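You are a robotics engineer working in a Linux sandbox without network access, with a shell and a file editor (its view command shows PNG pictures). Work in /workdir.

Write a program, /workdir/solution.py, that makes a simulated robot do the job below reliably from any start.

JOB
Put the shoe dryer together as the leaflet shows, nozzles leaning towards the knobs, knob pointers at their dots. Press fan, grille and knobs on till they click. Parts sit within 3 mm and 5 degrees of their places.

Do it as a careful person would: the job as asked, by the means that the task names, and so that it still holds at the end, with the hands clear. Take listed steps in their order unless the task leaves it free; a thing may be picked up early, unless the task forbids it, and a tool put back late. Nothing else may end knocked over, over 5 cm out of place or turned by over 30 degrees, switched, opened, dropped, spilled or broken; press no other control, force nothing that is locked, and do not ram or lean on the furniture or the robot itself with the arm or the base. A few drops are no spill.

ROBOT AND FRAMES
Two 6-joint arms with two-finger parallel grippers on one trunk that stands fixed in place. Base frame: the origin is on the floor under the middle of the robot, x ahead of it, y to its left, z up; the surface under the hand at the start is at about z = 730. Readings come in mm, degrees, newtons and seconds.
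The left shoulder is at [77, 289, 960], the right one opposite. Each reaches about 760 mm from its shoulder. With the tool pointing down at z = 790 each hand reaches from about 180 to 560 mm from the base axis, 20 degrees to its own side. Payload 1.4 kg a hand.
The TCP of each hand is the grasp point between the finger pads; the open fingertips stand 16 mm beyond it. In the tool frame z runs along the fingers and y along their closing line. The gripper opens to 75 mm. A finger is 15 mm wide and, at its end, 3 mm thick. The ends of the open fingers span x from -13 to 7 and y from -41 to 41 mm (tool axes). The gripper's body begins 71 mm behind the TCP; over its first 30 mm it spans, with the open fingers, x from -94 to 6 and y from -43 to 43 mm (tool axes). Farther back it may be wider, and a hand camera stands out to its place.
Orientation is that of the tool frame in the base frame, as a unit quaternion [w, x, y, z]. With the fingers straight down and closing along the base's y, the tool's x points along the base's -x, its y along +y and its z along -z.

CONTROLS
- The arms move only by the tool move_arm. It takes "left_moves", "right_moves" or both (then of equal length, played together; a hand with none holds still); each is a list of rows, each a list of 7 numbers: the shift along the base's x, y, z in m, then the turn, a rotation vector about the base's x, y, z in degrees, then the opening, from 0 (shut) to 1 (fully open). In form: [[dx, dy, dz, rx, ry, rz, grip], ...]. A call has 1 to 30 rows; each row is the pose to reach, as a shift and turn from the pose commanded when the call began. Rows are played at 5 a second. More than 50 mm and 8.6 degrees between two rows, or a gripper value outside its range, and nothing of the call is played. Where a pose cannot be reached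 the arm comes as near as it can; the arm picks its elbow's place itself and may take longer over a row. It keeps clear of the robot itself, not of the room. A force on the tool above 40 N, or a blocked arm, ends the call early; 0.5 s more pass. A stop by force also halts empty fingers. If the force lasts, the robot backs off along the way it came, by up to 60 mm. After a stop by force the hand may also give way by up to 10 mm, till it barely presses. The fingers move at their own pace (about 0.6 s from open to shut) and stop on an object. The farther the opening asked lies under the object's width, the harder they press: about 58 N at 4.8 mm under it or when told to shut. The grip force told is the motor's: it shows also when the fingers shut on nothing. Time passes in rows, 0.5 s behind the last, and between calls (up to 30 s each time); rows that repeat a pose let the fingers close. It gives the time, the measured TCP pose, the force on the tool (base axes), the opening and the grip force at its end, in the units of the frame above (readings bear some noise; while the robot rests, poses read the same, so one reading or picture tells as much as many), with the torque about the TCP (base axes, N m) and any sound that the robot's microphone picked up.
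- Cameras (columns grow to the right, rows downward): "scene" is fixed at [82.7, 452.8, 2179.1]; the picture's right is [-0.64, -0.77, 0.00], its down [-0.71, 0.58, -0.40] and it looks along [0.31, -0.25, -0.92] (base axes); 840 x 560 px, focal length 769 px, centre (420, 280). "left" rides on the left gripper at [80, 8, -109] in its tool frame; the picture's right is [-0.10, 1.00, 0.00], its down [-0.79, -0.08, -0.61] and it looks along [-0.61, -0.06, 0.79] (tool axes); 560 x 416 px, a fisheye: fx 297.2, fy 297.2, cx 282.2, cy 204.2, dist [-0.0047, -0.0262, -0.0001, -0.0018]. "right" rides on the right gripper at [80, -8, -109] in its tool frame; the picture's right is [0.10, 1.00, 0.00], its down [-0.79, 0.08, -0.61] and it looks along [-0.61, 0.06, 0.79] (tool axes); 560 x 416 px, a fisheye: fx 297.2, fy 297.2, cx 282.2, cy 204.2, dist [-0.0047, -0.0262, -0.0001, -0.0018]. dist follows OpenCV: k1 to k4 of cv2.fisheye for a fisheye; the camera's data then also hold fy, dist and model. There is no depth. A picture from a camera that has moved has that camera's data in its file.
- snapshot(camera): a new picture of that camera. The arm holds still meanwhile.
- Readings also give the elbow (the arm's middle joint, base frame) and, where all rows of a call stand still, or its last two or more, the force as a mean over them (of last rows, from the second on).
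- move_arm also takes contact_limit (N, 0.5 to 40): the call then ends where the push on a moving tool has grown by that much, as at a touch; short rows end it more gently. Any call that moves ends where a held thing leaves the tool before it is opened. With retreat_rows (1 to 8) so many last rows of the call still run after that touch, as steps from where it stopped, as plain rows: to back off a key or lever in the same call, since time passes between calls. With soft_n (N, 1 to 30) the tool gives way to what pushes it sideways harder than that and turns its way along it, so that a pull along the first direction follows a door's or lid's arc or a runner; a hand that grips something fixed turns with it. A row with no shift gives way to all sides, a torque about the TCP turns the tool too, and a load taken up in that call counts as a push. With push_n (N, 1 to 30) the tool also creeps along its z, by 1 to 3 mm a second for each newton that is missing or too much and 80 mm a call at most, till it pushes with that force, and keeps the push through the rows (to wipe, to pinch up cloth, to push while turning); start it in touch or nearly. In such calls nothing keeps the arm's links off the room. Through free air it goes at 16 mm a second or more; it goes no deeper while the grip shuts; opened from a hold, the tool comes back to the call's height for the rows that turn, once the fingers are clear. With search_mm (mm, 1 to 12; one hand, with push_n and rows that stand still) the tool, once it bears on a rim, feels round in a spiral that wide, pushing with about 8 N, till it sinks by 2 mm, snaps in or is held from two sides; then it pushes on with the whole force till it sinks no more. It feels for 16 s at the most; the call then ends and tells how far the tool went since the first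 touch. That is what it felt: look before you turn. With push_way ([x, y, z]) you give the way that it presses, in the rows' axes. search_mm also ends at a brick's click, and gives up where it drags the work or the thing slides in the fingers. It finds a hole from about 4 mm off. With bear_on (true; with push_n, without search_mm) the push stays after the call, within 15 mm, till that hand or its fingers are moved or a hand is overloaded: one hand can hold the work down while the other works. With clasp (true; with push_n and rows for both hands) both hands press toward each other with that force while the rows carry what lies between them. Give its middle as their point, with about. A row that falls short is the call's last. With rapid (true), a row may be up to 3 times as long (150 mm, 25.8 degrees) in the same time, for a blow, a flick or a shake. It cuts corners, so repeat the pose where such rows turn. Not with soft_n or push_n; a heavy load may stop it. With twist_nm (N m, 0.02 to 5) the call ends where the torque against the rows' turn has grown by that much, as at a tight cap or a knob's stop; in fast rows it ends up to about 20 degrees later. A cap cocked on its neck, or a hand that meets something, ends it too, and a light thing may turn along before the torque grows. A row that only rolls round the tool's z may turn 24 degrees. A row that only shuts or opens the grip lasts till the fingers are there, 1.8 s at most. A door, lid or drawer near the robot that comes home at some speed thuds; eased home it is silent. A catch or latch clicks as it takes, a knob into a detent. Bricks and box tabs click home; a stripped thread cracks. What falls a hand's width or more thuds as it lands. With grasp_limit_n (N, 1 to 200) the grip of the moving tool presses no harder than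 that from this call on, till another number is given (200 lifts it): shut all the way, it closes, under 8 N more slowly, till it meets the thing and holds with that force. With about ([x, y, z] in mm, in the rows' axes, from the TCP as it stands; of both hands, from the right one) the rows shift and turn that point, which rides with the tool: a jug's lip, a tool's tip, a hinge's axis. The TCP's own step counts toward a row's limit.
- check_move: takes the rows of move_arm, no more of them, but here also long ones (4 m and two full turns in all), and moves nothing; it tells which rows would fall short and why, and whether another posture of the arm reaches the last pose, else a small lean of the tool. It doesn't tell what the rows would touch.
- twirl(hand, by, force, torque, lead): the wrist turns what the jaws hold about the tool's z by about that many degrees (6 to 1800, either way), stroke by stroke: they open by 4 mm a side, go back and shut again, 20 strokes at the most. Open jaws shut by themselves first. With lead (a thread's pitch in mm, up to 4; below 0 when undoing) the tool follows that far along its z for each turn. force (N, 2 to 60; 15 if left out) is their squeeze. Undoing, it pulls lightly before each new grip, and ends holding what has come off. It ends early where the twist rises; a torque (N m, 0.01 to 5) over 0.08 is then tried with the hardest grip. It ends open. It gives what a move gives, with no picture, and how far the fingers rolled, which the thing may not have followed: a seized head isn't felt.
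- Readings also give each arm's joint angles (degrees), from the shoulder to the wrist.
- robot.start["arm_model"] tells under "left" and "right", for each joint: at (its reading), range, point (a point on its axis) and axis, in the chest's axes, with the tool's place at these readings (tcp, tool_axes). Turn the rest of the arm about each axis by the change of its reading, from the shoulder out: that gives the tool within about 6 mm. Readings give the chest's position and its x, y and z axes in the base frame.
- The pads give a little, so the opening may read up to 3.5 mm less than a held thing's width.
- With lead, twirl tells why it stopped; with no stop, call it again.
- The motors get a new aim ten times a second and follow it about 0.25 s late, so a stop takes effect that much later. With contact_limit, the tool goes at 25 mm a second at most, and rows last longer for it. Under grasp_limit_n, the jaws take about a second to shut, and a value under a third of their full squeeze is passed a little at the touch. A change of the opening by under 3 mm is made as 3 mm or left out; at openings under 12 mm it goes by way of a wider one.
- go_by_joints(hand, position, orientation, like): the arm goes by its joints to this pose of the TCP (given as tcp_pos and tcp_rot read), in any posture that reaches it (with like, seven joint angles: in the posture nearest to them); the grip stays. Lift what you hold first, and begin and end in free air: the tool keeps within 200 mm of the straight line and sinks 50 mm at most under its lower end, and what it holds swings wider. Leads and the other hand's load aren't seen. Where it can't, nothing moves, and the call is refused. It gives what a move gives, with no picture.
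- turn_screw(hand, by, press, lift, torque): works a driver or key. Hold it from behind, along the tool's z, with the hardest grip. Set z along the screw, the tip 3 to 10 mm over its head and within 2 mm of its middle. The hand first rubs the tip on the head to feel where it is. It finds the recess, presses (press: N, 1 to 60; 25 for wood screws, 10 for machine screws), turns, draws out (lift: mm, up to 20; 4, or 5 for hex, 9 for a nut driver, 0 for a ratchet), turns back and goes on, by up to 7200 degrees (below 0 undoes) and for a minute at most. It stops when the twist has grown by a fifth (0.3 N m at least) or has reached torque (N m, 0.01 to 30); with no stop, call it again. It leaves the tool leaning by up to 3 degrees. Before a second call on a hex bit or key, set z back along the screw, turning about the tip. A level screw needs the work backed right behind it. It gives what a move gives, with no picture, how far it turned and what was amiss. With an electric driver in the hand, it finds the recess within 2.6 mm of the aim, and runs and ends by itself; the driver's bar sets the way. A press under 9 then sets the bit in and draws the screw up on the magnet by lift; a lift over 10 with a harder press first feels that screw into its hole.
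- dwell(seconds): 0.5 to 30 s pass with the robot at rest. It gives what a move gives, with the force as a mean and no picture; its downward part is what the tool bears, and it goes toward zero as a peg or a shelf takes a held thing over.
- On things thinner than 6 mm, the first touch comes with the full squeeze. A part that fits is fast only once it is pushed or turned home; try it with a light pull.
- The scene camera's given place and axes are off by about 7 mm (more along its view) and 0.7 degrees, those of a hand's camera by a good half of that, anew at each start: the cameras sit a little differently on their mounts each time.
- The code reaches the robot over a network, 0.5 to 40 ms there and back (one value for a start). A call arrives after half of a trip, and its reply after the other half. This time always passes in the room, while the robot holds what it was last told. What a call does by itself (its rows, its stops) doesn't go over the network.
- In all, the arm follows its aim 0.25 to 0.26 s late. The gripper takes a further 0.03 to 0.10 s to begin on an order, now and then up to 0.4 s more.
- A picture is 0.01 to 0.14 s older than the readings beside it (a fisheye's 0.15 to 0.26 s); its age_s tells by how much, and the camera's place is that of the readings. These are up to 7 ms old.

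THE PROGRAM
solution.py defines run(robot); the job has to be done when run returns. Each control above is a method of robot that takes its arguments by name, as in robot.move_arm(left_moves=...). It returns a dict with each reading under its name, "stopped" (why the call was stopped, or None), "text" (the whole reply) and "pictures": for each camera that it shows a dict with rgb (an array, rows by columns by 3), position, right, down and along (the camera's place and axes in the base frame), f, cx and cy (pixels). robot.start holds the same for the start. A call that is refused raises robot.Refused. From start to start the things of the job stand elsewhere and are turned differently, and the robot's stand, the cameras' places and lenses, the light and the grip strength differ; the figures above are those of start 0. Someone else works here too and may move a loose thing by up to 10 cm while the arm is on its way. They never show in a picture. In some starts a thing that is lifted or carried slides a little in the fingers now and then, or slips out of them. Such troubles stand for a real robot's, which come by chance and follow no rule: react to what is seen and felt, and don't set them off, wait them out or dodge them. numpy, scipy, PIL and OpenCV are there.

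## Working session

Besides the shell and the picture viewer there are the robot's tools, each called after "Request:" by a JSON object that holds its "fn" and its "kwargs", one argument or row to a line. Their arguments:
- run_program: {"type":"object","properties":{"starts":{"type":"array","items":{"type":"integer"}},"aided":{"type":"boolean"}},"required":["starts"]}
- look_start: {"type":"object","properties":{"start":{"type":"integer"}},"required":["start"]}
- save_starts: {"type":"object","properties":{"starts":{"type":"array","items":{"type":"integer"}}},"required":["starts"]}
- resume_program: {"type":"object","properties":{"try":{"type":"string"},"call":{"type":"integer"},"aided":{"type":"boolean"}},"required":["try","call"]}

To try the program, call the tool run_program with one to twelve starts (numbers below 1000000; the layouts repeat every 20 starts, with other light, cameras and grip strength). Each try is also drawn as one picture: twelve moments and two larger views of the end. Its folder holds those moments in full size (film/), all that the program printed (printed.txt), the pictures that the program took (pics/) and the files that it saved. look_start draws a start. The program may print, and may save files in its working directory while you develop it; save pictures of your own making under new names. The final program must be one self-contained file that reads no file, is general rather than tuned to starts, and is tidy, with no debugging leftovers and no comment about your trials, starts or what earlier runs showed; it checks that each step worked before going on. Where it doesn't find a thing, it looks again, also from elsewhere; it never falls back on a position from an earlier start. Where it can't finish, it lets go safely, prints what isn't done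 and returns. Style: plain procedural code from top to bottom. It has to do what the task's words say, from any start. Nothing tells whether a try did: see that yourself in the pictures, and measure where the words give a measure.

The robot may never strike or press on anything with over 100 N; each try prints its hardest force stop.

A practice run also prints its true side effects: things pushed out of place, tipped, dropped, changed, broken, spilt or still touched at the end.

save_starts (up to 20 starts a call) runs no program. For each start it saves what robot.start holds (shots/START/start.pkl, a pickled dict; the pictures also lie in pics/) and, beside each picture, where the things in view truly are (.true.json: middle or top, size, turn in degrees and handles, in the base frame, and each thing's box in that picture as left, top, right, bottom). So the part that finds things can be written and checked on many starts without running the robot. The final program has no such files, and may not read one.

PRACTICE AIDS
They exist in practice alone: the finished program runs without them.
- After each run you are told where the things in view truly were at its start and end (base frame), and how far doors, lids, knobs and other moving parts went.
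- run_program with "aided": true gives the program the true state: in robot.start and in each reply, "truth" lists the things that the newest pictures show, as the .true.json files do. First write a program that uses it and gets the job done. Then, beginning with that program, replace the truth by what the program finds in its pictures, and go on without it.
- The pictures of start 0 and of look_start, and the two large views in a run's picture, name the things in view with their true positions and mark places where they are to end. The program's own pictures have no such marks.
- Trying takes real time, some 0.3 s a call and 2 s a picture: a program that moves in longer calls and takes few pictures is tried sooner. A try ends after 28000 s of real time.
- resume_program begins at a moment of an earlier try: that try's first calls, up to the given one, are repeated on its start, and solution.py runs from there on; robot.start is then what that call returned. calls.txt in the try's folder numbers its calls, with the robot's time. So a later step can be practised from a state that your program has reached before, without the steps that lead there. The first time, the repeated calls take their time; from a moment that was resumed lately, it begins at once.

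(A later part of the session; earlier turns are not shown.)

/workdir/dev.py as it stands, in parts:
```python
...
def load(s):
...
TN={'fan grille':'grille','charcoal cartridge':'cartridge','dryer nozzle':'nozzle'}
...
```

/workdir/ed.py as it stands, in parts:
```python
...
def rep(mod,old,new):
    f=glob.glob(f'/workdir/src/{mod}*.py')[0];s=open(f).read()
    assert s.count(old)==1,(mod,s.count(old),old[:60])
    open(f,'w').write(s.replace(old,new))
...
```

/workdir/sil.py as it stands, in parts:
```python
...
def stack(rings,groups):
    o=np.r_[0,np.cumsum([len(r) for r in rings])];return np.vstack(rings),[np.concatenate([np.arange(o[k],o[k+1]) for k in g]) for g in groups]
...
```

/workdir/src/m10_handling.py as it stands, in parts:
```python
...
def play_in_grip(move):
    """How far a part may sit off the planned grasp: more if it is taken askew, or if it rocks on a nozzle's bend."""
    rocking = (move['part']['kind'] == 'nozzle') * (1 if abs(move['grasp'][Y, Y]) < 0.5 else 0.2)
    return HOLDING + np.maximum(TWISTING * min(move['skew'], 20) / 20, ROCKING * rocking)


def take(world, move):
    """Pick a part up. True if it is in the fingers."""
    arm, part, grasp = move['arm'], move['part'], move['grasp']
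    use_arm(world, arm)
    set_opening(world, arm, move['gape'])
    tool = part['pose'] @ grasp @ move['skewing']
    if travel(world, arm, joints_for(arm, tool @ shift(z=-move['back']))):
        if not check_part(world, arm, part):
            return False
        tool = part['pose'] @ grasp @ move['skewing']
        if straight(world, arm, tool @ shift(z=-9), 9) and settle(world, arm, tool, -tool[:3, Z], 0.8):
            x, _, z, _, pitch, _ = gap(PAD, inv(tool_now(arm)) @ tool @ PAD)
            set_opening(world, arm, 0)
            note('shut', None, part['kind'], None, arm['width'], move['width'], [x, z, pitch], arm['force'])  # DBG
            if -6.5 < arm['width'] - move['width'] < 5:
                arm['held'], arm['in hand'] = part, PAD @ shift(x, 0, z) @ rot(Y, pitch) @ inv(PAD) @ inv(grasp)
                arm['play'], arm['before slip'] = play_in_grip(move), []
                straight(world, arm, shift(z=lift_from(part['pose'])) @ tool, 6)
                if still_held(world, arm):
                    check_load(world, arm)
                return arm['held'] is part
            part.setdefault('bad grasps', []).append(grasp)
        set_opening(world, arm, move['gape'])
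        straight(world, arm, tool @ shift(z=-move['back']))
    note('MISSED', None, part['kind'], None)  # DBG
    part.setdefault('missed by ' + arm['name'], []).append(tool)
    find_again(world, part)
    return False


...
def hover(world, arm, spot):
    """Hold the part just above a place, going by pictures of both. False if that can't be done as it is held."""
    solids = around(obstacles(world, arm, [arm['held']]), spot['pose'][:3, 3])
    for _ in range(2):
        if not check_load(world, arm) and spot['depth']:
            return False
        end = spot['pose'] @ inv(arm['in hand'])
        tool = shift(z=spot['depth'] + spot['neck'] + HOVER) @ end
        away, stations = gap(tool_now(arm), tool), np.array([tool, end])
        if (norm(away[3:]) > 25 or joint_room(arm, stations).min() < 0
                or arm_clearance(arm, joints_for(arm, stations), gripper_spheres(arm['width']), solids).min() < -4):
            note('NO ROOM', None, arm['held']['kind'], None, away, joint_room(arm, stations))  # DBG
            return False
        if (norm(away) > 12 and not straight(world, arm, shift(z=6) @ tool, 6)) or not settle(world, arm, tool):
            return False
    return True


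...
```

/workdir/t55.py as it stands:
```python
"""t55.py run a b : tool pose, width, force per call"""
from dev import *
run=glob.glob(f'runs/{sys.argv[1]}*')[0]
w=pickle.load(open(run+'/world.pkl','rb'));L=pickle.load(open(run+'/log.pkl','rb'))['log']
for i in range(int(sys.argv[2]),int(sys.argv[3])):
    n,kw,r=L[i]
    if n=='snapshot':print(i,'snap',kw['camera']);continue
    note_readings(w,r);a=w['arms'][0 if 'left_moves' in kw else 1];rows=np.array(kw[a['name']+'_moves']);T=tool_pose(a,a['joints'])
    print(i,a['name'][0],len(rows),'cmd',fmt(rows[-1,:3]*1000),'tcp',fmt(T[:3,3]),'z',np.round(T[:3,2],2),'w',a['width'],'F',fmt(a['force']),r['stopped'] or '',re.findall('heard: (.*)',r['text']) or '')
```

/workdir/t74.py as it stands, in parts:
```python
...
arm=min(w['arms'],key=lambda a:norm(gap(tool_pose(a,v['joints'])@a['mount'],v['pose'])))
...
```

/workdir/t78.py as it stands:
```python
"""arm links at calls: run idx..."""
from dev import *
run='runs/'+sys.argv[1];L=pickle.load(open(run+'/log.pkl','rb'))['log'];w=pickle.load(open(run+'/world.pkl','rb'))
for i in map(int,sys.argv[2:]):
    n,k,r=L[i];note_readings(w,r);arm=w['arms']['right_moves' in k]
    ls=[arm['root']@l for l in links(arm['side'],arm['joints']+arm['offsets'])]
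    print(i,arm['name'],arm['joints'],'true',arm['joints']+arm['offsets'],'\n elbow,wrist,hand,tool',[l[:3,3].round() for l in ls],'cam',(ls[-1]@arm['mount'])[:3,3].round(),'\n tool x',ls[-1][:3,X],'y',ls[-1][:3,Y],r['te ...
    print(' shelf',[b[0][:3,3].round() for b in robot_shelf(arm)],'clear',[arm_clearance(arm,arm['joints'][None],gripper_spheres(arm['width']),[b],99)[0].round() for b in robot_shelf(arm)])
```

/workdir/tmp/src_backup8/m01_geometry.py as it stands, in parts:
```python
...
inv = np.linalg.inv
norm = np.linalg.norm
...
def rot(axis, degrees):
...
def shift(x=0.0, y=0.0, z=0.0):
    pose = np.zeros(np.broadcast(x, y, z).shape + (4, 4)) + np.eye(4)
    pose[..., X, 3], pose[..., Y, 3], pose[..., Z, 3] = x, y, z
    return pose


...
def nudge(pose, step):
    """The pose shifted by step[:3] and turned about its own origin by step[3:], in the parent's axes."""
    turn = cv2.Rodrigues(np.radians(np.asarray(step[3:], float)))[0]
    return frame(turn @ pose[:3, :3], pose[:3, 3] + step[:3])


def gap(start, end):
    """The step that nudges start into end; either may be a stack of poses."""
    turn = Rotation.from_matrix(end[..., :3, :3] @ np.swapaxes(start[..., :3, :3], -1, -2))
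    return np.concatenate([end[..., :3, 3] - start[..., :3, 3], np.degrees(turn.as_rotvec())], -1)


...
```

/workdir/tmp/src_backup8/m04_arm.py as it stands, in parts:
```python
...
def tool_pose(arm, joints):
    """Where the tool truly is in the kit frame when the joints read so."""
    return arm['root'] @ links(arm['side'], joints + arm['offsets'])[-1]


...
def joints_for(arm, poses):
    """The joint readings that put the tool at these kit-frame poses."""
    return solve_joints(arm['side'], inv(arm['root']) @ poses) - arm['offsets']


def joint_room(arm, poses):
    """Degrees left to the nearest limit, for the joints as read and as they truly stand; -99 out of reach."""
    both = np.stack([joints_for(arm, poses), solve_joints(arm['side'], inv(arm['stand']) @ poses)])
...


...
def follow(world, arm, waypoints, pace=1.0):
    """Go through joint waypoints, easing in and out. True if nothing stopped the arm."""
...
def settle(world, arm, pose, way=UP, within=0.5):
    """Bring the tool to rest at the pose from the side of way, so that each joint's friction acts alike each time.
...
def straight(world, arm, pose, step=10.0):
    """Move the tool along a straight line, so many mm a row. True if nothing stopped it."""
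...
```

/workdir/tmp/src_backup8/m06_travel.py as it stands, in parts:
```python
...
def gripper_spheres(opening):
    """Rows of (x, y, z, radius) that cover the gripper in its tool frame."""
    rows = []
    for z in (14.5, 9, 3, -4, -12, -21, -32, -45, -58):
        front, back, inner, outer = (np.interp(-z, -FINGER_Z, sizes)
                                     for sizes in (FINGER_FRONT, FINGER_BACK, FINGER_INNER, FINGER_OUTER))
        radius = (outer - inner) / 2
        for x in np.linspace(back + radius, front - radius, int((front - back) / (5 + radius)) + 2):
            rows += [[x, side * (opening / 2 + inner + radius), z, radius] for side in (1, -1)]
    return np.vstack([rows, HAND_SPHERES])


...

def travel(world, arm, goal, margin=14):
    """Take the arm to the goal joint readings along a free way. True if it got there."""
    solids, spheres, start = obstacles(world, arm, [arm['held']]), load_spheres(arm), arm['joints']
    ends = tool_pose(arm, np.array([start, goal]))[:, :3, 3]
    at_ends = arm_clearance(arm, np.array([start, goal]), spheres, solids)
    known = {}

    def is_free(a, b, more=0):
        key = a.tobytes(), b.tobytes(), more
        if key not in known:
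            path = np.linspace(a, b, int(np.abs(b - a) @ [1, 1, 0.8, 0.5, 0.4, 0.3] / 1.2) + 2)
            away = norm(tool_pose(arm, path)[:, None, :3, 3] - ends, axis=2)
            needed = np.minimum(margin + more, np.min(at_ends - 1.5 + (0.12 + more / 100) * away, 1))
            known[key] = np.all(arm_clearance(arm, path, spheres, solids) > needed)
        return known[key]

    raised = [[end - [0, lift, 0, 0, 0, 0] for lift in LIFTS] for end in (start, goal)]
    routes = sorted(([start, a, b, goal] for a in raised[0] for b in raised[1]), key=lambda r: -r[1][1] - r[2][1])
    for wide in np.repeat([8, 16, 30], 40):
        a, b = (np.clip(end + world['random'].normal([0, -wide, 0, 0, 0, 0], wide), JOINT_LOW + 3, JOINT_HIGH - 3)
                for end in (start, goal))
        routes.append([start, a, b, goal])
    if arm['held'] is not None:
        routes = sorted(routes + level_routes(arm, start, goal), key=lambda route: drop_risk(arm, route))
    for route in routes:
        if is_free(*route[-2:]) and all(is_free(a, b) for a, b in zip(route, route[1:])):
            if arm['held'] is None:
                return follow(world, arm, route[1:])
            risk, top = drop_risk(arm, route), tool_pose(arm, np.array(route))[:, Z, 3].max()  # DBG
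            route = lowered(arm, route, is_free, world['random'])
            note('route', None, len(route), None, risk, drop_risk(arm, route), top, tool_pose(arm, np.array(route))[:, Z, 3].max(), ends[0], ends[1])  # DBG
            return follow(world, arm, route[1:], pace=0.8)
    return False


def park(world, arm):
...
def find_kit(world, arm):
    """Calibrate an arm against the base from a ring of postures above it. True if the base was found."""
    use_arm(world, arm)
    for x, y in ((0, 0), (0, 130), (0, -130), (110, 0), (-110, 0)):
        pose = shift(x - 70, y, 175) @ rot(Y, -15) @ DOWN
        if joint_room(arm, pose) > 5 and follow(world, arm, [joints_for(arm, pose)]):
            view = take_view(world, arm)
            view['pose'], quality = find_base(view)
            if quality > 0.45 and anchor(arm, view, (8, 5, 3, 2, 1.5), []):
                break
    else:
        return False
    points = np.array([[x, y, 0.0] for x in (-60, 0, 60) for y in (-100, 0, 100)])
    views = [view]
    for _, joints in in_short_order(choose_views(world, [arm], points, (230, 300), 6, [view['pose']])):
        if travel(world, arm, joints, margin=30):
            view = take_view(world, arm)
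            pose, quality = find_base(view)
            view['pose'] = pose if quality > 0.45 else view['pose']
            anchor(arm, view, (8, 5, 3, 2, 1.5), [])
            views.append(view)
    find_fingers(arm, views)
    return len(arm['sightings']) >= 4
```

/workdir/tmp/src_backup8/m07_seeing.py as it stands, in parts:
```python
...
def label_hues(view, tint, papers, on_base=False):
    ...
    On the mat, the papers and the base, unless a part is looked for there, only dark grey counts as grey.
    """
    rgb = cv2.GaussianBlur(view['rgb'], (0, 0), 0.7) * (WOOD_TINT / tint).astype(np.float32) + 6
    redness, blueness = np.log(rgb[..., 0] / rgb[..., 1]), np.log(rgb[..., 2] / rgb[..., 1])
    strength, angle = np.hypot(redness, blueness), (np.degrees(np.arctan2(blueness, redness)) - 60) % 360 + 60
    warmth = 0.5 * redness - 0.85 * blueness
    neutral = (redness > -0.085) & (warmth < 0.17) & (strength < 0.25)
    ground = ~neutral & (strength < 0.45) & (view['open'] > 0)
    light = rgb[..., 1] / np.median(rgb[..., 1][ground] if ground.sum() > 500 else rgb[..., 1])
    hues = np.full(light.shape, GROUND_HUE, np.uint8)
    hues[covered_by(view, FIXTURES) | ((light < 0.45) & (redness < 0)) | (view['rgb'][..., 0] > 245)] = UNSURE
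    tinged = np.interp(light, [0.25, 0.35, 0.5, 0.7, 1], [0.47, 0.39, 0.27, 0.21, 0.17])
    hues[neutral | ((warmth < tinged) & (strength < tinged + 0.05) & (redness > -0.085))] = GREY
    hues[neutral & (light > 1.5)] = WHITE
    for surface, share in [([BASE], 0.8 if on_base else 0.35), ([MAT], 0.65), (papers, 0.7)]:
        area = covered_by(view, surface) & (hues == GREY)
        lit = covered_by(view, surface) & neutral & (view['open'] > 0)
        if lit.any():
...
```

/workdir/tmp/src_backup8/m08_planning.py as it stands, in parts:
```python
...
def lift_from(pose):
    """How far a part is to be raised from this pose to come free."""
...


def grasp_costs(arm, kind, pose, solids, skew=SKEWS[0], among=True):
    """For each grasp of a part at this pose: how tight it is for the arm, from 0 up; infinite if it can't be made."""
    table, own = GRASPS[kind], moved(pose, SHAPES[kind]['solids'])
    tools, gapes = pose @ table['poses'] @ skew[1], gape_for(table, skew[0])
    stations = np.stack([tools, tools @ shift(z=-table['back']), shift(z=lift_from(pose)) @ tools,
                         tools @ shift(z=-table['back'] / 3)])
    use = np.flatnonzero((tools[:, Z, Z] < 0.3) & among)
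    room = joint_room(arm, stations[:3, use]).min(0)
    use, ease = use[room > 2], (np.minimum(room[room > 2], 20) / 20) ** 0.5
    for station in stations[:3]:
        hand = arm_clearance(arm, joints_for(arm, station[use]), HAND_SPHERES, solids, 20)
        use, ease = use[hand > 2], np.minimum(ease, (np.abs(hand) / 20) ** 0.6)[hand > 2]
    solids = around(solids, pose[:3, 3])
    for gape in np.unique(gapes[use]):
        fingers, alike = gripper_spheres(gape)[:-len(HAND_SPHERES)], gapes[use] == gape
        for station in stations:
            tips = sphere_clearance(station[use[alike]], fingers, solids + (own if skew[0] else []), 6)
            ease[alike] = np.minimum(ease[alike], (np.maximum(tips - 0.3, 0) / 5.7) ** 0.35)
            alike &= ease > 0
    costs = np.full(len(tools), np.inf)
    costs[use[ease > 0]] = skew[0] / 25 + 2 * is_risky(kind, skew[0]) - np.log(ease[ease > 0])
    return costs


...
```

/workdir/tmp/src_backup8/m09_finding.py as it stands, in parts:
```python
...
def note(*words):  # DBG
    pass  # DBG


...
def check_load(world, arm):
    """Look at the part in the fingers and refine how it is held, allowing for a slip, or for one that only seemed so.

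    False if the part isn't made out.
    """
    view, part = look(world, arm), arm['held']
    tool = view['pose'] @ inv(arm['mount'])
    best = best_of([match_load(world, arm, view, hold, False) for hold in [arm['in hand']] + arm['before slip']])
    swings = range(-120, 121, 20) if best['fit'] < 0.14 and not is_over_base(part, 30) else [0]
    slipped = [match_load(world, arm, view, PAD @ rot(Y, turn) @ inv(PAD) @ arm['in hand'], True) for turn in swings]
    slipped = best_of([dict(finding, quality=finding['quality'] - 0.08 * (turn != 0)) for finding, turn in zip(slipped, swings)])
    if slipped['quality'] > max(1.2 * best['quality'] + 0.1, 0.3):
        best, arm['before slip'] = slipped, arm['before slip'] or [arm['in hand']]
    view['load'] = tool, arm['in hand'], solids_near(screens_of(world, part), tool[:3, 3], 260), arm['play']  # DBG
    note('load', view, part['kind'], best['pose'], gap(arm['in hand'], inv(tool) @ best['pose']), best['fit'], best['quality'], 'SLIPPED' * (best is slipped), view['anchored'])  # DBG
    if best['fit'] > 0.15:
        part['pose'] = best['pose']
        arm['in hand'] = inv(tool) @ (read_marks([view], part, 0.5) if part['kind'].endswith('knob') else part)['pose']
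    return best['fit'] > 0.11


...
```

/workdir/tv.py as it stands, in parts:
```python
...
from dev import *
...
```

View /workdir/tmp/v.png

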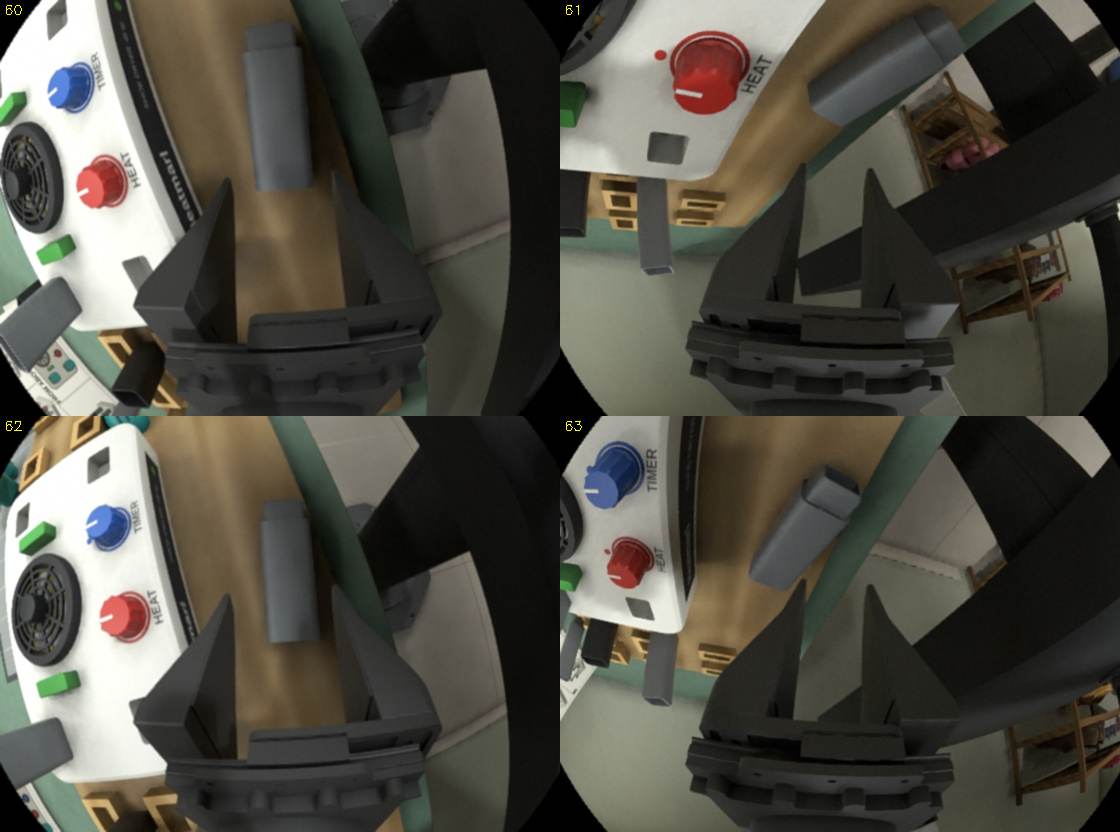

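```bash
cd /workdir; awk '/MOVE nozzle/{c++} c==1' runs/031_start63/notes.txt | grep -v "stroke" | cut -c1-170 | head -70; python3 tv.py runs/031_start63 96 97 98 99 100 101 -r -s270 -c6
```

```text
MOVE nozzle right [119.0 -279.9 -11.0] 1.00 to [89.0 -340.0 -56.0] 1.00 skew 20.52 slant 19.00 2 668 1194.54
check nozzle [-0.3 0.4 -0.0 -0.5 0.8 -0.6] 0.42 0.57 ERR[0.3 -0.3 0.8] tilt 1/0 #96
shut nozzle 41.80 39.94 [-2.2 -0.3 0.0] [-1.3 -0.3 0.8]
load nozzle [-0.7 -0.1 -0.3 0.1 -0.1 -0.1] 0.07 0.13  True ERR[4.2 -0.9 3.6] tilt 13/0 #97
route 8 3.17 2.97 60.00 72.92 [117.1 -278.5 33.6] [79.3 -340.0 42.3]
load nozzle [-1.0 -4.2 -0.2 3.3 -0.4 -0.4] 0.21 0.19  False ERR[0.0 -8.0 2.9] tilt 3/13 #98
load nozzle [2.2 -0.5 1.1 -0.1 0.3 -0.2] 0.27 0.24  False ERR[-0.9 -5.9 1.0] tilt 0/16 #99
landed nozzle [-0.6 -0.2 -0.5 -0.2 0.2 0.1] [1.2 -1.6 4.9]
loaded nozzle [-0.6 -0.2 -0.5 -0.2 0.2 0.1]
load nozzle [-1.4 -1.4 -0.7 1.0 -0.2 -0.6] 0.11 0.10  True ERR[-1.3 -7.3 1.3] tilt 3/13 #100
load nozzle [-1.4 -0.7 -0.6 0.5 -0.4 0.7] 0.16 0.15  False ERR[-0.1 -6.7 2.3] tilt 1/15 #101
landed nozzle [-0.4 -1.2 0.3 0.2 -0.1 -0.2] [-2.9 0.9 2.2]
loaded nozzle [-0.4 -1.2 0.3 0.2 -0.1 -0.2]
load nozzle [-1.1 1.8 0.0 -1.2 -0.6 0.5] 0.14 0.13  False ERR[-0.3 -8.4 2.4] tilt 1/14 #102
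load nozzle [-0.6 -2.9 -0.5 2.4 -0.1 0.6] 0.20 0.19  False ERR[0.7 -7.5 2.5] tilt 2/14 #103
landed nozzle [0.5 -1.6 0.8 -0.2 -0.1 -0.1] [-1.8 -0.6 4.1]
loaded nozzle [0.5 -1.6 0.8 -0.2 -0.1 -0.1]
load nozzle [0.5 1.3 -0.1 -0.7 0.4 1.0] 0.22 0.21  True ERR[-0.6 -7.7 1.6] tilt 1/15 #104
load nozzle [-0.0 -0.3 -0.0 -0.0 0.0 0.2] 0.16 0.17  False ERR[0.1 -6.6 1.7] tilt 0/15 #105
landed nozzle [0.2 -1.0 1.1 -0.2 -0.2 0.2] [2.4 -1.8 5.8]
loaded nozzle [0.2 -1.0 1.1 -0.2 -0.2 0.2]
load nozzle [0.6 2.8 -0.2 -1.4 0.5 2.1] 0.18 0.18  True ERR[-1.6 -5.7 2.5] tilt 1/13 #106
load nozzle [0.4 0.3 -0.1 -0.1 0.2 1.1] 0.21 0.21  False ERR[0.8 -4.3 3.3] tilt 0/13 #107
landed nozzle [-0.4 0.5 0.3 0.1 0.0 0.2] [-5.2 0.2 4.4]
loaded nozzle [-0.4 0.5 0.3 0.1 0.0 0.2]
NOT PUT nozzle 
load nozzle [-0.5 -0.9 -0.1 0.4 -0.2 -0.0] 0.12 0.12  True ERR[-1.0 -5.2 2.6] tilt 3/10 #108
route 2 0.17 0.17 44.08 44.08 [80.2 -340.8 44.1] [79.0 -338.9 41.9]
load nozzle [-0.2 0.7 0.2 -0.4 -0.3 0.4] 0.14 0.15  True ERR[-0.9 -5.2 2.1] tilt 0/12 #109
load nozzle [0.2 -3.5 -0.4 1.4 0.4 -0.1] 0.25 0.23  False ERR[0.3 -6.6 2.1] tilt 2/12 #110
landed nozzle [-0.8 0.7 1.1 -0.0 0.0 0.0] [-4.6 -1.0 3.7]
loaded nozzle [-0.8 0.7 1.1 -0.0 0.0 0.0]
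load nozzle [0.3 -0.2 -0.0 -0.6 0.1 1.4] 0.25 0.26  False ERR[0.7 -10.0 3.3] tilt 1/12 #111
load nozzle [0.3 0.1 0.0 0.1 0.2 -0.4] 0.21 0.22  False ERR[0.8 -7.1 3.3] tilt 0/12 #112
landed nozzle [-0.4 -2.1 1.9 -0.0 0.1 -0.2] [3.4 -1.4 4.4]
loaded nozzle [-0.4 -2.1 1.9 -0.0 0.1 -0.2]
load nozzle [-0.1 0.6 0.0 0.2 -0.1 -0.6] 0.16 0.16  False ERR[-0.7 -8.2 3.1] tilt 1/12 #113
load nozzle [-0.0 2.6 0.3 -1.8 -0.0 -0.5] 0.29 0.29  False ERR[0.6 -5.6 2.3] tilt 2/13 #114
landed nozzle [-0.8 0.0 1.1 -0.0 0.3 -0.2] [1.0 -1.6 7.1]
loaded nozzle [-0.8 0.0 1.1 -0.0 0.3 -0.2]
load nozzle [-0.9 0.0 0.2 0.0 -0.6 -0.4] 0.27 0.28  False ERR[0.6 -7.7 3.1] tilt 1/10 #115
load nozzle [-1.9 12.4 0.8 -8.3 -3.7 4.7] 0.47 0.36 SLIPPED False ERR[-0.9 0.5 1.3] tilt 10/11 #116
NOT PUT nozzle 
load nozzle [-0.1 0.4 -0.0 -0.4 -0.0 0.8] 0.48 0.53  True ERR[-2.0 -0.1 1.0] tilt 10/11 #117
route 2 0.34 0.34 43.12 43.12 [78.2 -338.3 38.7] [81.1 -340.2 43.1]
load nozzle [-0.1 0.1 0.1 0.5 0.0 0.5] 0.42 0.48  True ERR[-1.7 0.9 1.5] tilt 1/1 #118
load nozzle [0.4 -0.2 0.3 0.1 0.1 -0.6] 0.41 0.49  True ERR[-1.1 0.6 1.5] tilt 1/2 #119
landed nozzle [-1.4 -0.4 -12.2 0.1 0.6 -0.3] [-4.6 -0.1 -1.4]
closer nozzle [0.5 -0.9 0.6 -1.4 0.0 3.0] 0.74 3 ERR[-0.6 -0.6 0.9] tilt 1/0 #120
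base left [0.0 -0.9 -0.0 0.0 -0.0 -0.1] 23 101
base left [0.4 -0.0 0.0 0.0 -0.0 -0.1] 33 2
base right [0.1 0.3 -0.0 -0.0 -0.0 0.1] 18 101
base right [-0.0 -0.9 0.0 0.0 0.0 -0.1] 19 101
seat short duct [0.1 0.9 -1.1 0.6 -0.7 -0.8] 0.38 0.51 rivals [2.7 3.1 3.0 1.9] ERR[-0.4 0.5 -1.1] tilt 1/0 #121
plan nozzle 6.36 [2.8 inf inf inf]
```

View /workdir/tmp/v.png

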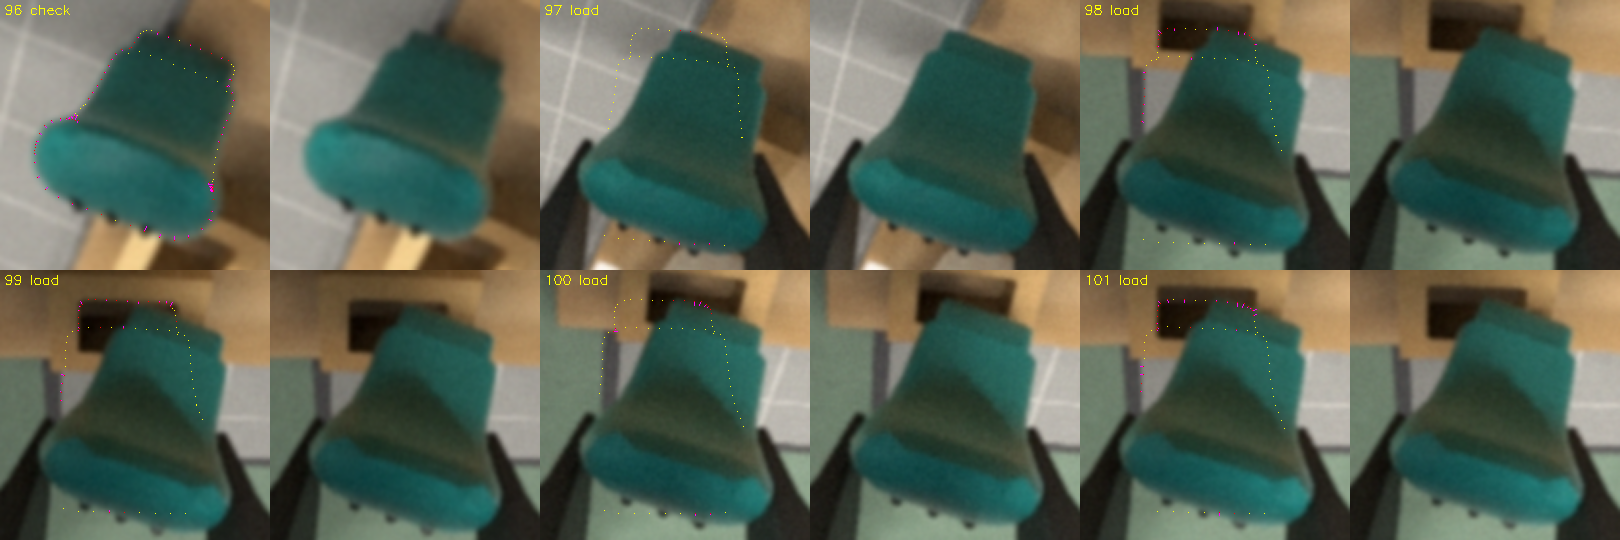

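```bash
cd /workdir; cat rec.py; cat > t79.py <<'EOF'
"""when did things change place (from truth in snapshots)"""
from dev import *
run='runs/'+sys.argv[1];L=pickle.load(open(run+'/log.pkl','rb'))['log'];w=pickle.load(open(run+'/world.pkl','rb'))
o=np.mean([inv(a['stand'])[:3,3] for a in w['arms']],0);o=np.array([round((o[0]-399)/50)*50+399,round((o[1]+59)/50)*50-59,799.])
near=np.array(list(map(float,sys.argv[3:5])));last=None
for i,(n,k,r) in enumerate(L):
    T=[t for t in (r.get('truth') or []) if TN.get(t['name'],t['name'])==sys.argv[2] and norm((np.array(t['centre'])-o)[:2]-near)<float(sys.argv[5])]
    if T:
        cur=[(tuple((np.array(t['centre'])-o).round()),t['tilt']) for t in T]
        if cur!=last:print(i,'(last seen before at',locals().get('seen'),')',cur)
        last=cur;seen=i
EOF
python3 t79.py 031_start67 cartridge -69 249 50 | sed 's/np.float64//g' | head; python3 t79.py 031_start67 "long duct" -47 192 60 | sed 's/np.float64//g'| head
```

```text
"""dev: recording proxy for the robot"""
import pickle,time,cv2,numpy as np
class Rec:
    def __init__(s,robot):
        s.truth=None;s.t0=time.time();s.r=robot;s.start=robot.start;s.Refused=robot.Refused;s.log=[('start',{},robot.start)]
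    def __getattr__(s,n):
        f=getattr(s.r,n)
        def g(**kw):
            if time.time()-s.t0>3300:raise RuntimeError('dev real-time cap')
            r=f(**kw)
            if n=='snapshot':t=r.get('truth');s.truth=t['things'] if isinstance(t,dict) else t
            s.log.append((n,kw,{k:v for k,v in r.items() if k!='pictures'}));return r
        return g
    def save(s,**extra):pickle.dump(dict(log=s.log,**extra),open('log.pkl','wb'))
0 (last seen before at None ) [(((-69.0), (249.0), (-36.0)), 0)]
199 (last seen before at 198 ) [(((-72.0), (273.0), (-40.0)), 50)]
200 (last seen before at 199 ) [(((-64.0), (274.0), (-44.0)), 73)]
217 (last seen before at 216 ) [(((-64.0), (274.0), (-44.0)), 74)]
220 (last seen before at 219 ) [(((-63.0), (274.0), (-44.0)), 74)]
303 (last seen before at 302 ) [(((-62.0), (274.0), (-44.0)), 76)]
304 (last seen before at 303 ) [(((-52.0), (277.0), (-52.0)), 90)]
308 (last seen before at 307 ) [(((-51.0), (274.0), (-52.0)), 90)]
309 (last seen before at 308 ) [(((-46.0), (283.0), (-52.0)), 90)]
310 (last seen before at 309 ) [(((-47.0), (284.0), (-52.0)), 90)]
0 (last seen before at None ) [(((-48.0), (193.0), (-6.0)), 6)]
150 (last seen before at 149 ) [(((-48.0), (194.0), (-6.0)), 6)]
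196 (last seen before at 195 ) [(((-48.0), (194.0), (-6.0)), 7)]
199 (last seen before at 198 ) [(((-61.0), (223.0), (-29.0)), 68)]
200 (last seen before at 199 ) [(((-61.0), (223.0), (-33.0)), 73)]
215 (last seen before at 214 ) [(((-61.0), (222.0), (-33.0)), 73)]
218 (last seen before at 217 ) [(((-61.0), (222.0), (-34.0)), 73)]
220 (last seen before at 219 ) [(((-61.0), (221.0), (-34.0)), 73)]
223 (last seen before at 222 ) [(((-61.0), (221.0), (-34.0)), 74)]
276 (last seen before at 275 ) [(((-60.0), (221.0), (-34.0)), 74)]
```

```bash
cd /workdir; python3 t55.py 031_start67 186 204 | cut -c1-160; grep -n "MOVE" runs/031_start67/notes.txt | head -6 | cut -c1-150;  awk '/MOVE grille/{p=1} p{print; n++} n>8{exit}' runs/031_start67/notes.txt | cut -c1-200; python3 t78.py 031_start67 198 199 | cut -c1-250
```

```text
186 r 2 cmd [0.0 0.0 0.0] tcp [16.1 -5.0 13.8] z [ 0.34  0.36 -0.87] w 20.5 F [0.4 0.4 -0.3]  
187 r 2 cmd [0.0 0.0 0.0] tcp [16.4 -5.2 13.8] z [ 0.34  0.36 -0.87] w 29.5 F [0.8 0.7 -0.1]  
188 r 6 cmd [-12.1 -13.5 31.1] tcp [5.4 -16.4 45.4] z [ 0.35  0.36 -0.86] w 29.5 F [0.8 1.5 0.2]  
189 snap right
190 r 23 cmd [-295.5 -563.6 123.5] tcp [-286.4 -558.7 180.9] z [ 0.12 -0.17 -0.98] w 29.5 F [1.0 -1.2 0.9]  
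191 l 2 cmd [0.0 0.0 0.0] tcp [-292.4 380.3 172.5] z [ 0.11  0.2  -0.97] w 33.0 F [0.2 0.2 0.1]  
192 l 25 cmd [156.2 -196.3 -171.1] tcp [-133.6 190.4 7.2] z [ 0.02  0.07 -1.  ] w 33.0 F [0.2 -0.0 0.9]  
193 snap left
194 l 5 cmd [1.2 1.9 -29.5] tcp [-134.0 191.9 -22.7] z [ 0.02  0.1  -1.  ] w 33.0 F [-1.6 0.9 1.7]  
195 l 5 cmd [2.1 1.5 -8.4] tcp [-130.4 193.1 -30.2] z [ 0.04  0.1  -0.99] w 33.0 F [-0.8 -0.2 0.4]  
196 l 5 cmd [-1.5 0.3 -0.9] tcp [-130.1 192.2 -30.3] z [ 0.03  0.1  -1.  ] w 33.0 F [0.8 -0.1 2.3]  
197 l 5 cmd [-1.8 1.2 -0.8] tcp [-131.2 192.8 -30.3] z [ 0.03  0.1  -0.99] w 33.0 F [-0.4 -0.8 3.5]  
198 l 5 cmd [-0.7 0.6 -0.8] tcp [-132.5 193.4 -30.3] z [ 0.02  0.1  -0.99] w 33.0 F [-0.1 -1.2 3.1]  
199 l 2 cmd [0.0 0.0 0.0] tcp [-132.3 193.4 -30.1] z [ 0.03  0.1  -0.99] w 20.3 F [0.6 -0.8 2.9]  
200 l 7 cmd [0.6 0.1 31.1] tcp [-135.4 196.1 -5.0] z [ 0.01  0.11 -0.99] w 20.3 F [0.2 -0.3 0.1]  
201 snap left
202 l 30 cmd [152.1 -135.7 67.5] tcp [12.5 62.6 61.9] z [-0.01  0.01 -1.  ] w 20.3 F [4.8 -1.0 0.0]  
203 l 11 cmd [8.9 -59.5 -3.4] tcp [21.6 2.3 56.2] z [-0.03 -0.08 -1.  ] w 20.3 F [0.6 -0.1 -0.5]  
21:MOVE short duct left [195.6 33.8 -52.2] -0.02 to [-163.7 -291.0 -40.1] 0.00 skew 0.00 slant 120.00 2 81 266.56
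31:MOVE fan wheel right [155.8 -99.2 -59.8] 1.00 to [21.0 0.0 -38.5] 1.00 skew 0.00 slant 35.00 1 120 320.85
48:MOVE dust filter right [-100.9 -379.5 -53.2] 1.00 to [21.0 0.0 -10.0] 1.00 skew 0.00 slant 30.00 1 163 368.51
58:MOVE grille left [-131.2 194.8 -50.1] 1.00 to [21.0 -0.0 -5.8] 1.00 skew 0.00 slant 5.00 1 190 398.58
74:MOVE cartridge left [-68.8 248.6 -36.8] 1.00 to [17.0 58.0 -28.0] 1.00 skew 0.00 slant 0.00 1 226 448.65
86:MOVE cartridge left [-62.7 323.7 -37.0] 1.00 to [17.0 58.0 -28.0] 1.00 skew 0.00 slant 5.00 1 271 520.33
MOVE grille left [-131.2 194.8 -50.1] 1.00 to [21.0 -0.0 -5.8] 1.00 skew 0.00 slant 5.00 1 190 398.58
check grille [-0.2 -0.2 -0.7 1.0 -0.8 -0.0] 0.62 0.74 #17
shut grille 20.30 19.80 [0.0 0.8 -0.1] [0.6 -0.8 2.9]
load grille [0.8 -0.1 0.3 0.1 -0.0 0.0] 0.61 0.73  True #18
route 16 10.10 6.27 100.00 100.00 [-135.5 196.6 -4.5] [21.5 1.8 57.1]
load grille [-0.1 0.0 0.5 -0.0 -0.1 -0.0] 0.58 0.73  True ERR[-0.2 0.2 -0.8] tilt 1/1 #19
load grille [-0.1 -0.0 0.1 0.0 -0.1 0.0] 0.62 0.78  True ERR[-0.0 0.2 -1.8] tilt 0/0 #20
landed grille [0.3 2.3 -5.0 0.6 0.2 -0.0] [1.9 0.1 3.5]
  press 8 [0.5 3.0 -1.3 0.7 -0.0 -0.2] [1.0 0.3 9.5] []
198 left [-16.57  17.87 140.09  21.41  -4.57  85.4 ] true [-16.65  19.01 140.2   22.68  -5.44  88.06] 
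 elbow,wrist,hand,tool [array([-290.,  175.,  409.]), array([-147.,  134.,  205.]), array([-147.,  134.,  131.]), array([-132.,  193.,  -30.])] cam [-106.  252.   85.] 
 tool x [0.25 0.96 0.1 ] y [ 0.97 -0.25 -0.  ] time: 385.9 | left_tcp_pos: [313.6, 284.0, 770.4] | left_tcp_rot: [-0.018, 0.776, 0.629, 0.036] | left_ft_force: [-0.1, -1.2, 3.1] | left_torque: [-0.05, -0.02, 0.01] | left_gripper_width: 33.0 | left_fi
 shelf [array([-447.,  -89.,   14.]), array([-390.,  211.,  124.]), array([-390., -389.,  124.])] clear [np.float64(69.0), np.float64(99.0), np.float64(99.0)]
199 left [-16.63  17.73 140.26  21.15  -4.7   85.35] true [-16.72  18.87 140.38  22.42  -5.56  88.  ] 
 elbow,wrist,hand,tool [array([-290.,  175.,  409.]), array([-148.,  134.,  205.]), array([-148.,  134.,  131.]), array([-132.,  193.,  -30.])] cam [-106.  252.   85.] 
 tool x [0.25 0.96 0.1 ] y [ 0.97 -0.25  0.  ] time: 387.0 | left_tcp_pos: [313.8, 284.0, 770.6] | left_tcp_rot: [-0.017, 0.776, 0.629, 0.038] | left_ft_force: [-0.8, -1.2, 2.4] | left_mean force: [0.63, -0.79, 2.87] | left_torque: [0.01, 0.14, 0.04]
 shelf [array([-447.,  -89.,   14.]), array([-390.,  211.,  124.]), array([-390., -389.,  124.])] clear [np.float64(69.0), np.float64(99.0), np.float64(99.0)]
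```

```bash
cd /workdir; cat > tmp/e70.py <<'EOF'
from ed import *
rep('m07',"""    light = rgb[..., 1] / np.median(rgb[..., 1][ground] if ground.sum() > 500 else rgb[..., 1])
""","""    usual = rgb[..., 1][ground] if ground.sum() > 500 else rgb[..., 1]
    light = rgb[..., 1] / np.median(usual[usual > 0.27 * np.percentile(usual, 95)])
""")
rep('m06',"def travel(world, arm, goal, margin=14):","def travel(world, arm, goal, margins=(14, 7)):")
rep('m06','''"""Take the arm to the goal joint readings along a free way. True if it got there."""''','''"""Take the arm to the goal joint readings along a way that keeps the first of the margins it can. True if it got there."""''')
rep('m06',"np.minimum(margin + more,","np.minimum(margins[0] + more,")
rep('m06',"""    for wide in np.repeat([8, 16, 30], 40):
""","""    upright = [[end] + [joints_for(arm, tool) for tool in shift(z=np.array([50.0, 100])) @ tool_pose(arm, end)
                        if joint_room(arm, tool) > 2] for end in (start, goal)]
    routes += [[start, a, b, goal] for a in upright[0] for b in upright[1]]
    for wide in np.repeat([8, 16, 30], 40):
""")
rep('m06',"""            return follow(world, arm, route[1:], pace=0.8)
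    return False
""","""            return follow(world, arm, route[1:], pace=0.8)
    note('NO ROUTE', None, arm['name'], None, margins, ends[0], ends[1], at_ends)  # DBG
    return len(margins) > 1 and travel(world, arm, goal, margins[1:])
""")
rep('m06',"travel(world, arm, joints, margin=30)","travel(world, arm, joints, [30])")
rep('m06',"""    return np.vstack([rows, HAND_SPHERES])
""","""    heels = [[x, side * (opening / 2 + 18), -59, 12] for x in (-85, -1) for side in (1, -1)]
    return np.vstack([rows, heels, HAND_SPHERES])
""")
rep('m08',"""    stations = np.stack([tools, tools @ shift(z=-table['back']), shift(z=lift_from(pose)) @ tools,
                         tools @ shift(z=-table['back'] / 3)])
""","""    stations = np.stack([tools, shift(z=lift_from(pose)) @ tools]
                        + [tools @ shift(z=-share * table['back']) for share in (1, 0.3, 0.65)])
""")
rep('m10',"""                arm['held'], arm['in hand'] = part, PAD @ shift(x, 0, z) @ rot(Y, pitch) @ inv(PAD) @ inv(grasp)
                arm['play'], arm['before slip'] = play_in_grip(move), []
""","""                holds = holds_after(move, shift(x, 0, z) @ rot(Y, pitch))
                arm['held'], arm['in hand'], arm['play'] = part, holds[0], play_in_grip(move)
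                arm['other holds'] = holds if move['skew'] else []
""")
rep('m10',"""def take(world, move):""","""def holds_after(move, error):
    \"\"\"How a part may sit in fingers that shut with this error at the pads: straightened, or still askew in part or whole.\"\"\"
    askew = gap(np.eye(4), inv(PAD) @ inv(move['skewing']) @ PAD)
    return [PAD @ error @ nudge(np.eye(4), share * askew) @ inv(PAD) @ inv(move['grasp']) for share in (0, 0.5, 1)]


def take(world, move):""")
rep('m09',"[arm['in hand']] + arm['before slip']","[arm['in hand']] + arm['other holds']")
rep('m09',"best, arm['before slip'] = slipped, arm['before slip'] or [arm['in hand']]","best, arm['other holds'] = slipped, arm['other holds'] or [arm['in hand']]")
rep('m10',"""        if (norm(away) > 12 and not straight(world, arm, shift(z=6) @ tool, 6)) or not settle(world, arm, tool):
""","""        far = norm(away) > 12 or norm(away[3:]) > 5
        if (far and not straight(world, arm, shift(z=6) @ tool, 6)) or not settle(world, arm, tool):
""")
EOF
PYTHONPATH=. python3 tmp/e70.py; grep -n "before slip" src/*.py *.py | head; python3 t74.py 031_start62 89 -49 -98 -18 | tail -5; cat src/m01_geometry.py | head -100
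```

```text
t61.py:7:part={'kind':kind,'pose':pose};a['held']=part;a['in hand']=v['load'][1];a['play']=v['load'][3];a['before slip']=[]
t62.py:8:    part={'kind':kind,'pose':pose};a['held']=part;a['in hand']=v['load'][1];a['play']=v['load'][3];a['before slip']=[]
t66.py:17:    v0=h[0][3];arm={'in hand':v0['load'][1],'before slip':[],'held':{'kind':'nozzle'}};w={'random':np.random.default_rng(1)};out=[]
goal 32.04444828214832 [ 41.61 -19.85 142.96  11.9   30.82  29.75] [17.69]
('NO ROUTE', None, 'right', None, (14, 7), array([-158.16,  -42.99,   -2.58]), array([-63.53, -98.  , 123.51]), array([12.21, 17.69]))
('NO ROUTE', None, 'right', None, (7,), array([-158.16,  -42.99,   -2.58]), array([-63.53, -98.  , 123.51]), array([12.21, 17.69]))
False 3.2317018508911133
goal -49.38898884386958 [  20.45   49.1    58.44  117.49  -14.81 -167.39] [17.69]
"""Put the shoe dryer together with two arms and their hand cameras.

Lengths are in mm, angles in degrees, poses are 4 x 4 matrices. All work is done in the kit frame:
its origin is the middle of the top of the dryer's base, x points away from the knobs, z up.
"""
import re

import cv2
import numpy as np
from scipy.ndimage import gaussian_filter, uniform_filter1d
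from scipy.optimize import least_squares, linear_sum_assignment
from scipy.spatial.transform import Rotation

inv = np.linalg.inv
norm = np.linalg.norm
X, Y, Z = 0, 1, 2
UP = np.array([0, 0, 1.0])


# ---------------------------------------------------------------- geometry

def rot(axis, degrees):
    angle = np.radians(degrees)
    i, j = (axis + 1) % 3, (axis + 2) % 3
    pose = np.zeros(np.shape(angle) + (4, 4)) + np.eye(4)
    pose[..., i, i] = pose[..., j, j] = np.cos(angle)
    pose[..., j, i], pose[..., i, j] = np.sin(angle), -np.sin(angle)
    return pose


def shift(x=0.0, y=0.0, z=0.0):
    pose = np.zeros(np.broadcast(x, y, z).shape + (4, 4)) + np.eye(4)
    pose[..., X, 3], pose[..., Y, 3], pose[..., Z, 3] = x, y, z
    return pose


def frame(axes, origin):
    pose = np.eye(4)
    pose[:3, :3], pose[:3, 3] = axes, origin
    return pose


def unit(vectors):
    return vectors / (norm(vectors, axis=-1, keepdims=True) + 1e-12)


def carry(pose, points):
    """Points given in a frame, expressed in the frame's parent."""
    return np.asarray(points) @ np.swapaxes(pose[..., :3, :3], -1, -2) + (
        pose[:3, 3] if pose.ndim == 2 else pose[..., None, :3, 3])


def nudge(pose, step):
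    """The pose shifted by step[:3] and turned about its own origin by step[3:], in the parent's axes."""
    turn = cv2.Rodrigues(np.radians(np.asarray(step[3:], float)))[0]
    return frame(turn @ pose[:3, :3], pose[:3, 3] + step[:3])


def gap(start, end):
    """The step that nudges start into end; either may be a stack of poses."""
    turn = Rotation.from_matrix(end[..., :3, :3] @ np.swapaxes(start[..., :3, :3], -1, -2))
    return np.concatenate([end[..., :3, 3] - start[..., :3, 3], np.degrees(turn.as_rotvec())], -1)


def angle_between(a, b):
    return np.degrees(np.arccos(np.clip(np.sum(unit(a) * unit(b), -1), -1, 1)))


def solid(x, y, half_x, half_y, bottom, top, corner=0.0):
    """An upright prism with rounded corners: (pose of its middle, half sizes, corner radius)."""
    return shift(x, y, (bottom + top) / 2), np.array([half_x, half_y, (top - bottom) / 2]), corner


def moved(pose, solids):
    return [(pose @ middle, half, corner) for middle, half, corner in solids]


def distance_to(body, points):
    """Signed distance of points from one solid."""
    middle, half, corner = body
    beyond = np.abs((points - middle[:3, 3]) @ middle[:3, :3]) - half + [corner, corner, 0]
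    x, y, z = beyond[..., X], beyond[..., Y], beyond[..., Z]
    flat = np.hypot(np.maximum(x, 0), np.maximum(y, 0)) + np.minimum(np.maximum(x, y), 0) - corner
    return np.hypot(np.maximum(flat, 0), np.maximum(z, 0)) + np.minimum(np.maximum(flat, z), 0)


def hidden(eye, points, solids, grow=0.0):
    """Which points lie behind one of the solids, seen from the eye."""
    if not solids or not len(points):
        return np.zeros(len(points), bool)
    into = inv(np.array([body[0] for body in solids]))
    half = np.array([body[1] - [0.2 * body[2], 0.2 * body[2], 0] for body in solids])[:, None] + grow
    start = carry(into, [eye])
    way = carry(into, points) - start + 1e-9
    low, high = (-half - start) / way, (half - start) / way
    enter, leave = np.minimum(low, high).max(-1), np.maximum(low, high).min(-1)
    return ((enter < leave) & (enter < 1) & (leave > 0)).any(0)
```

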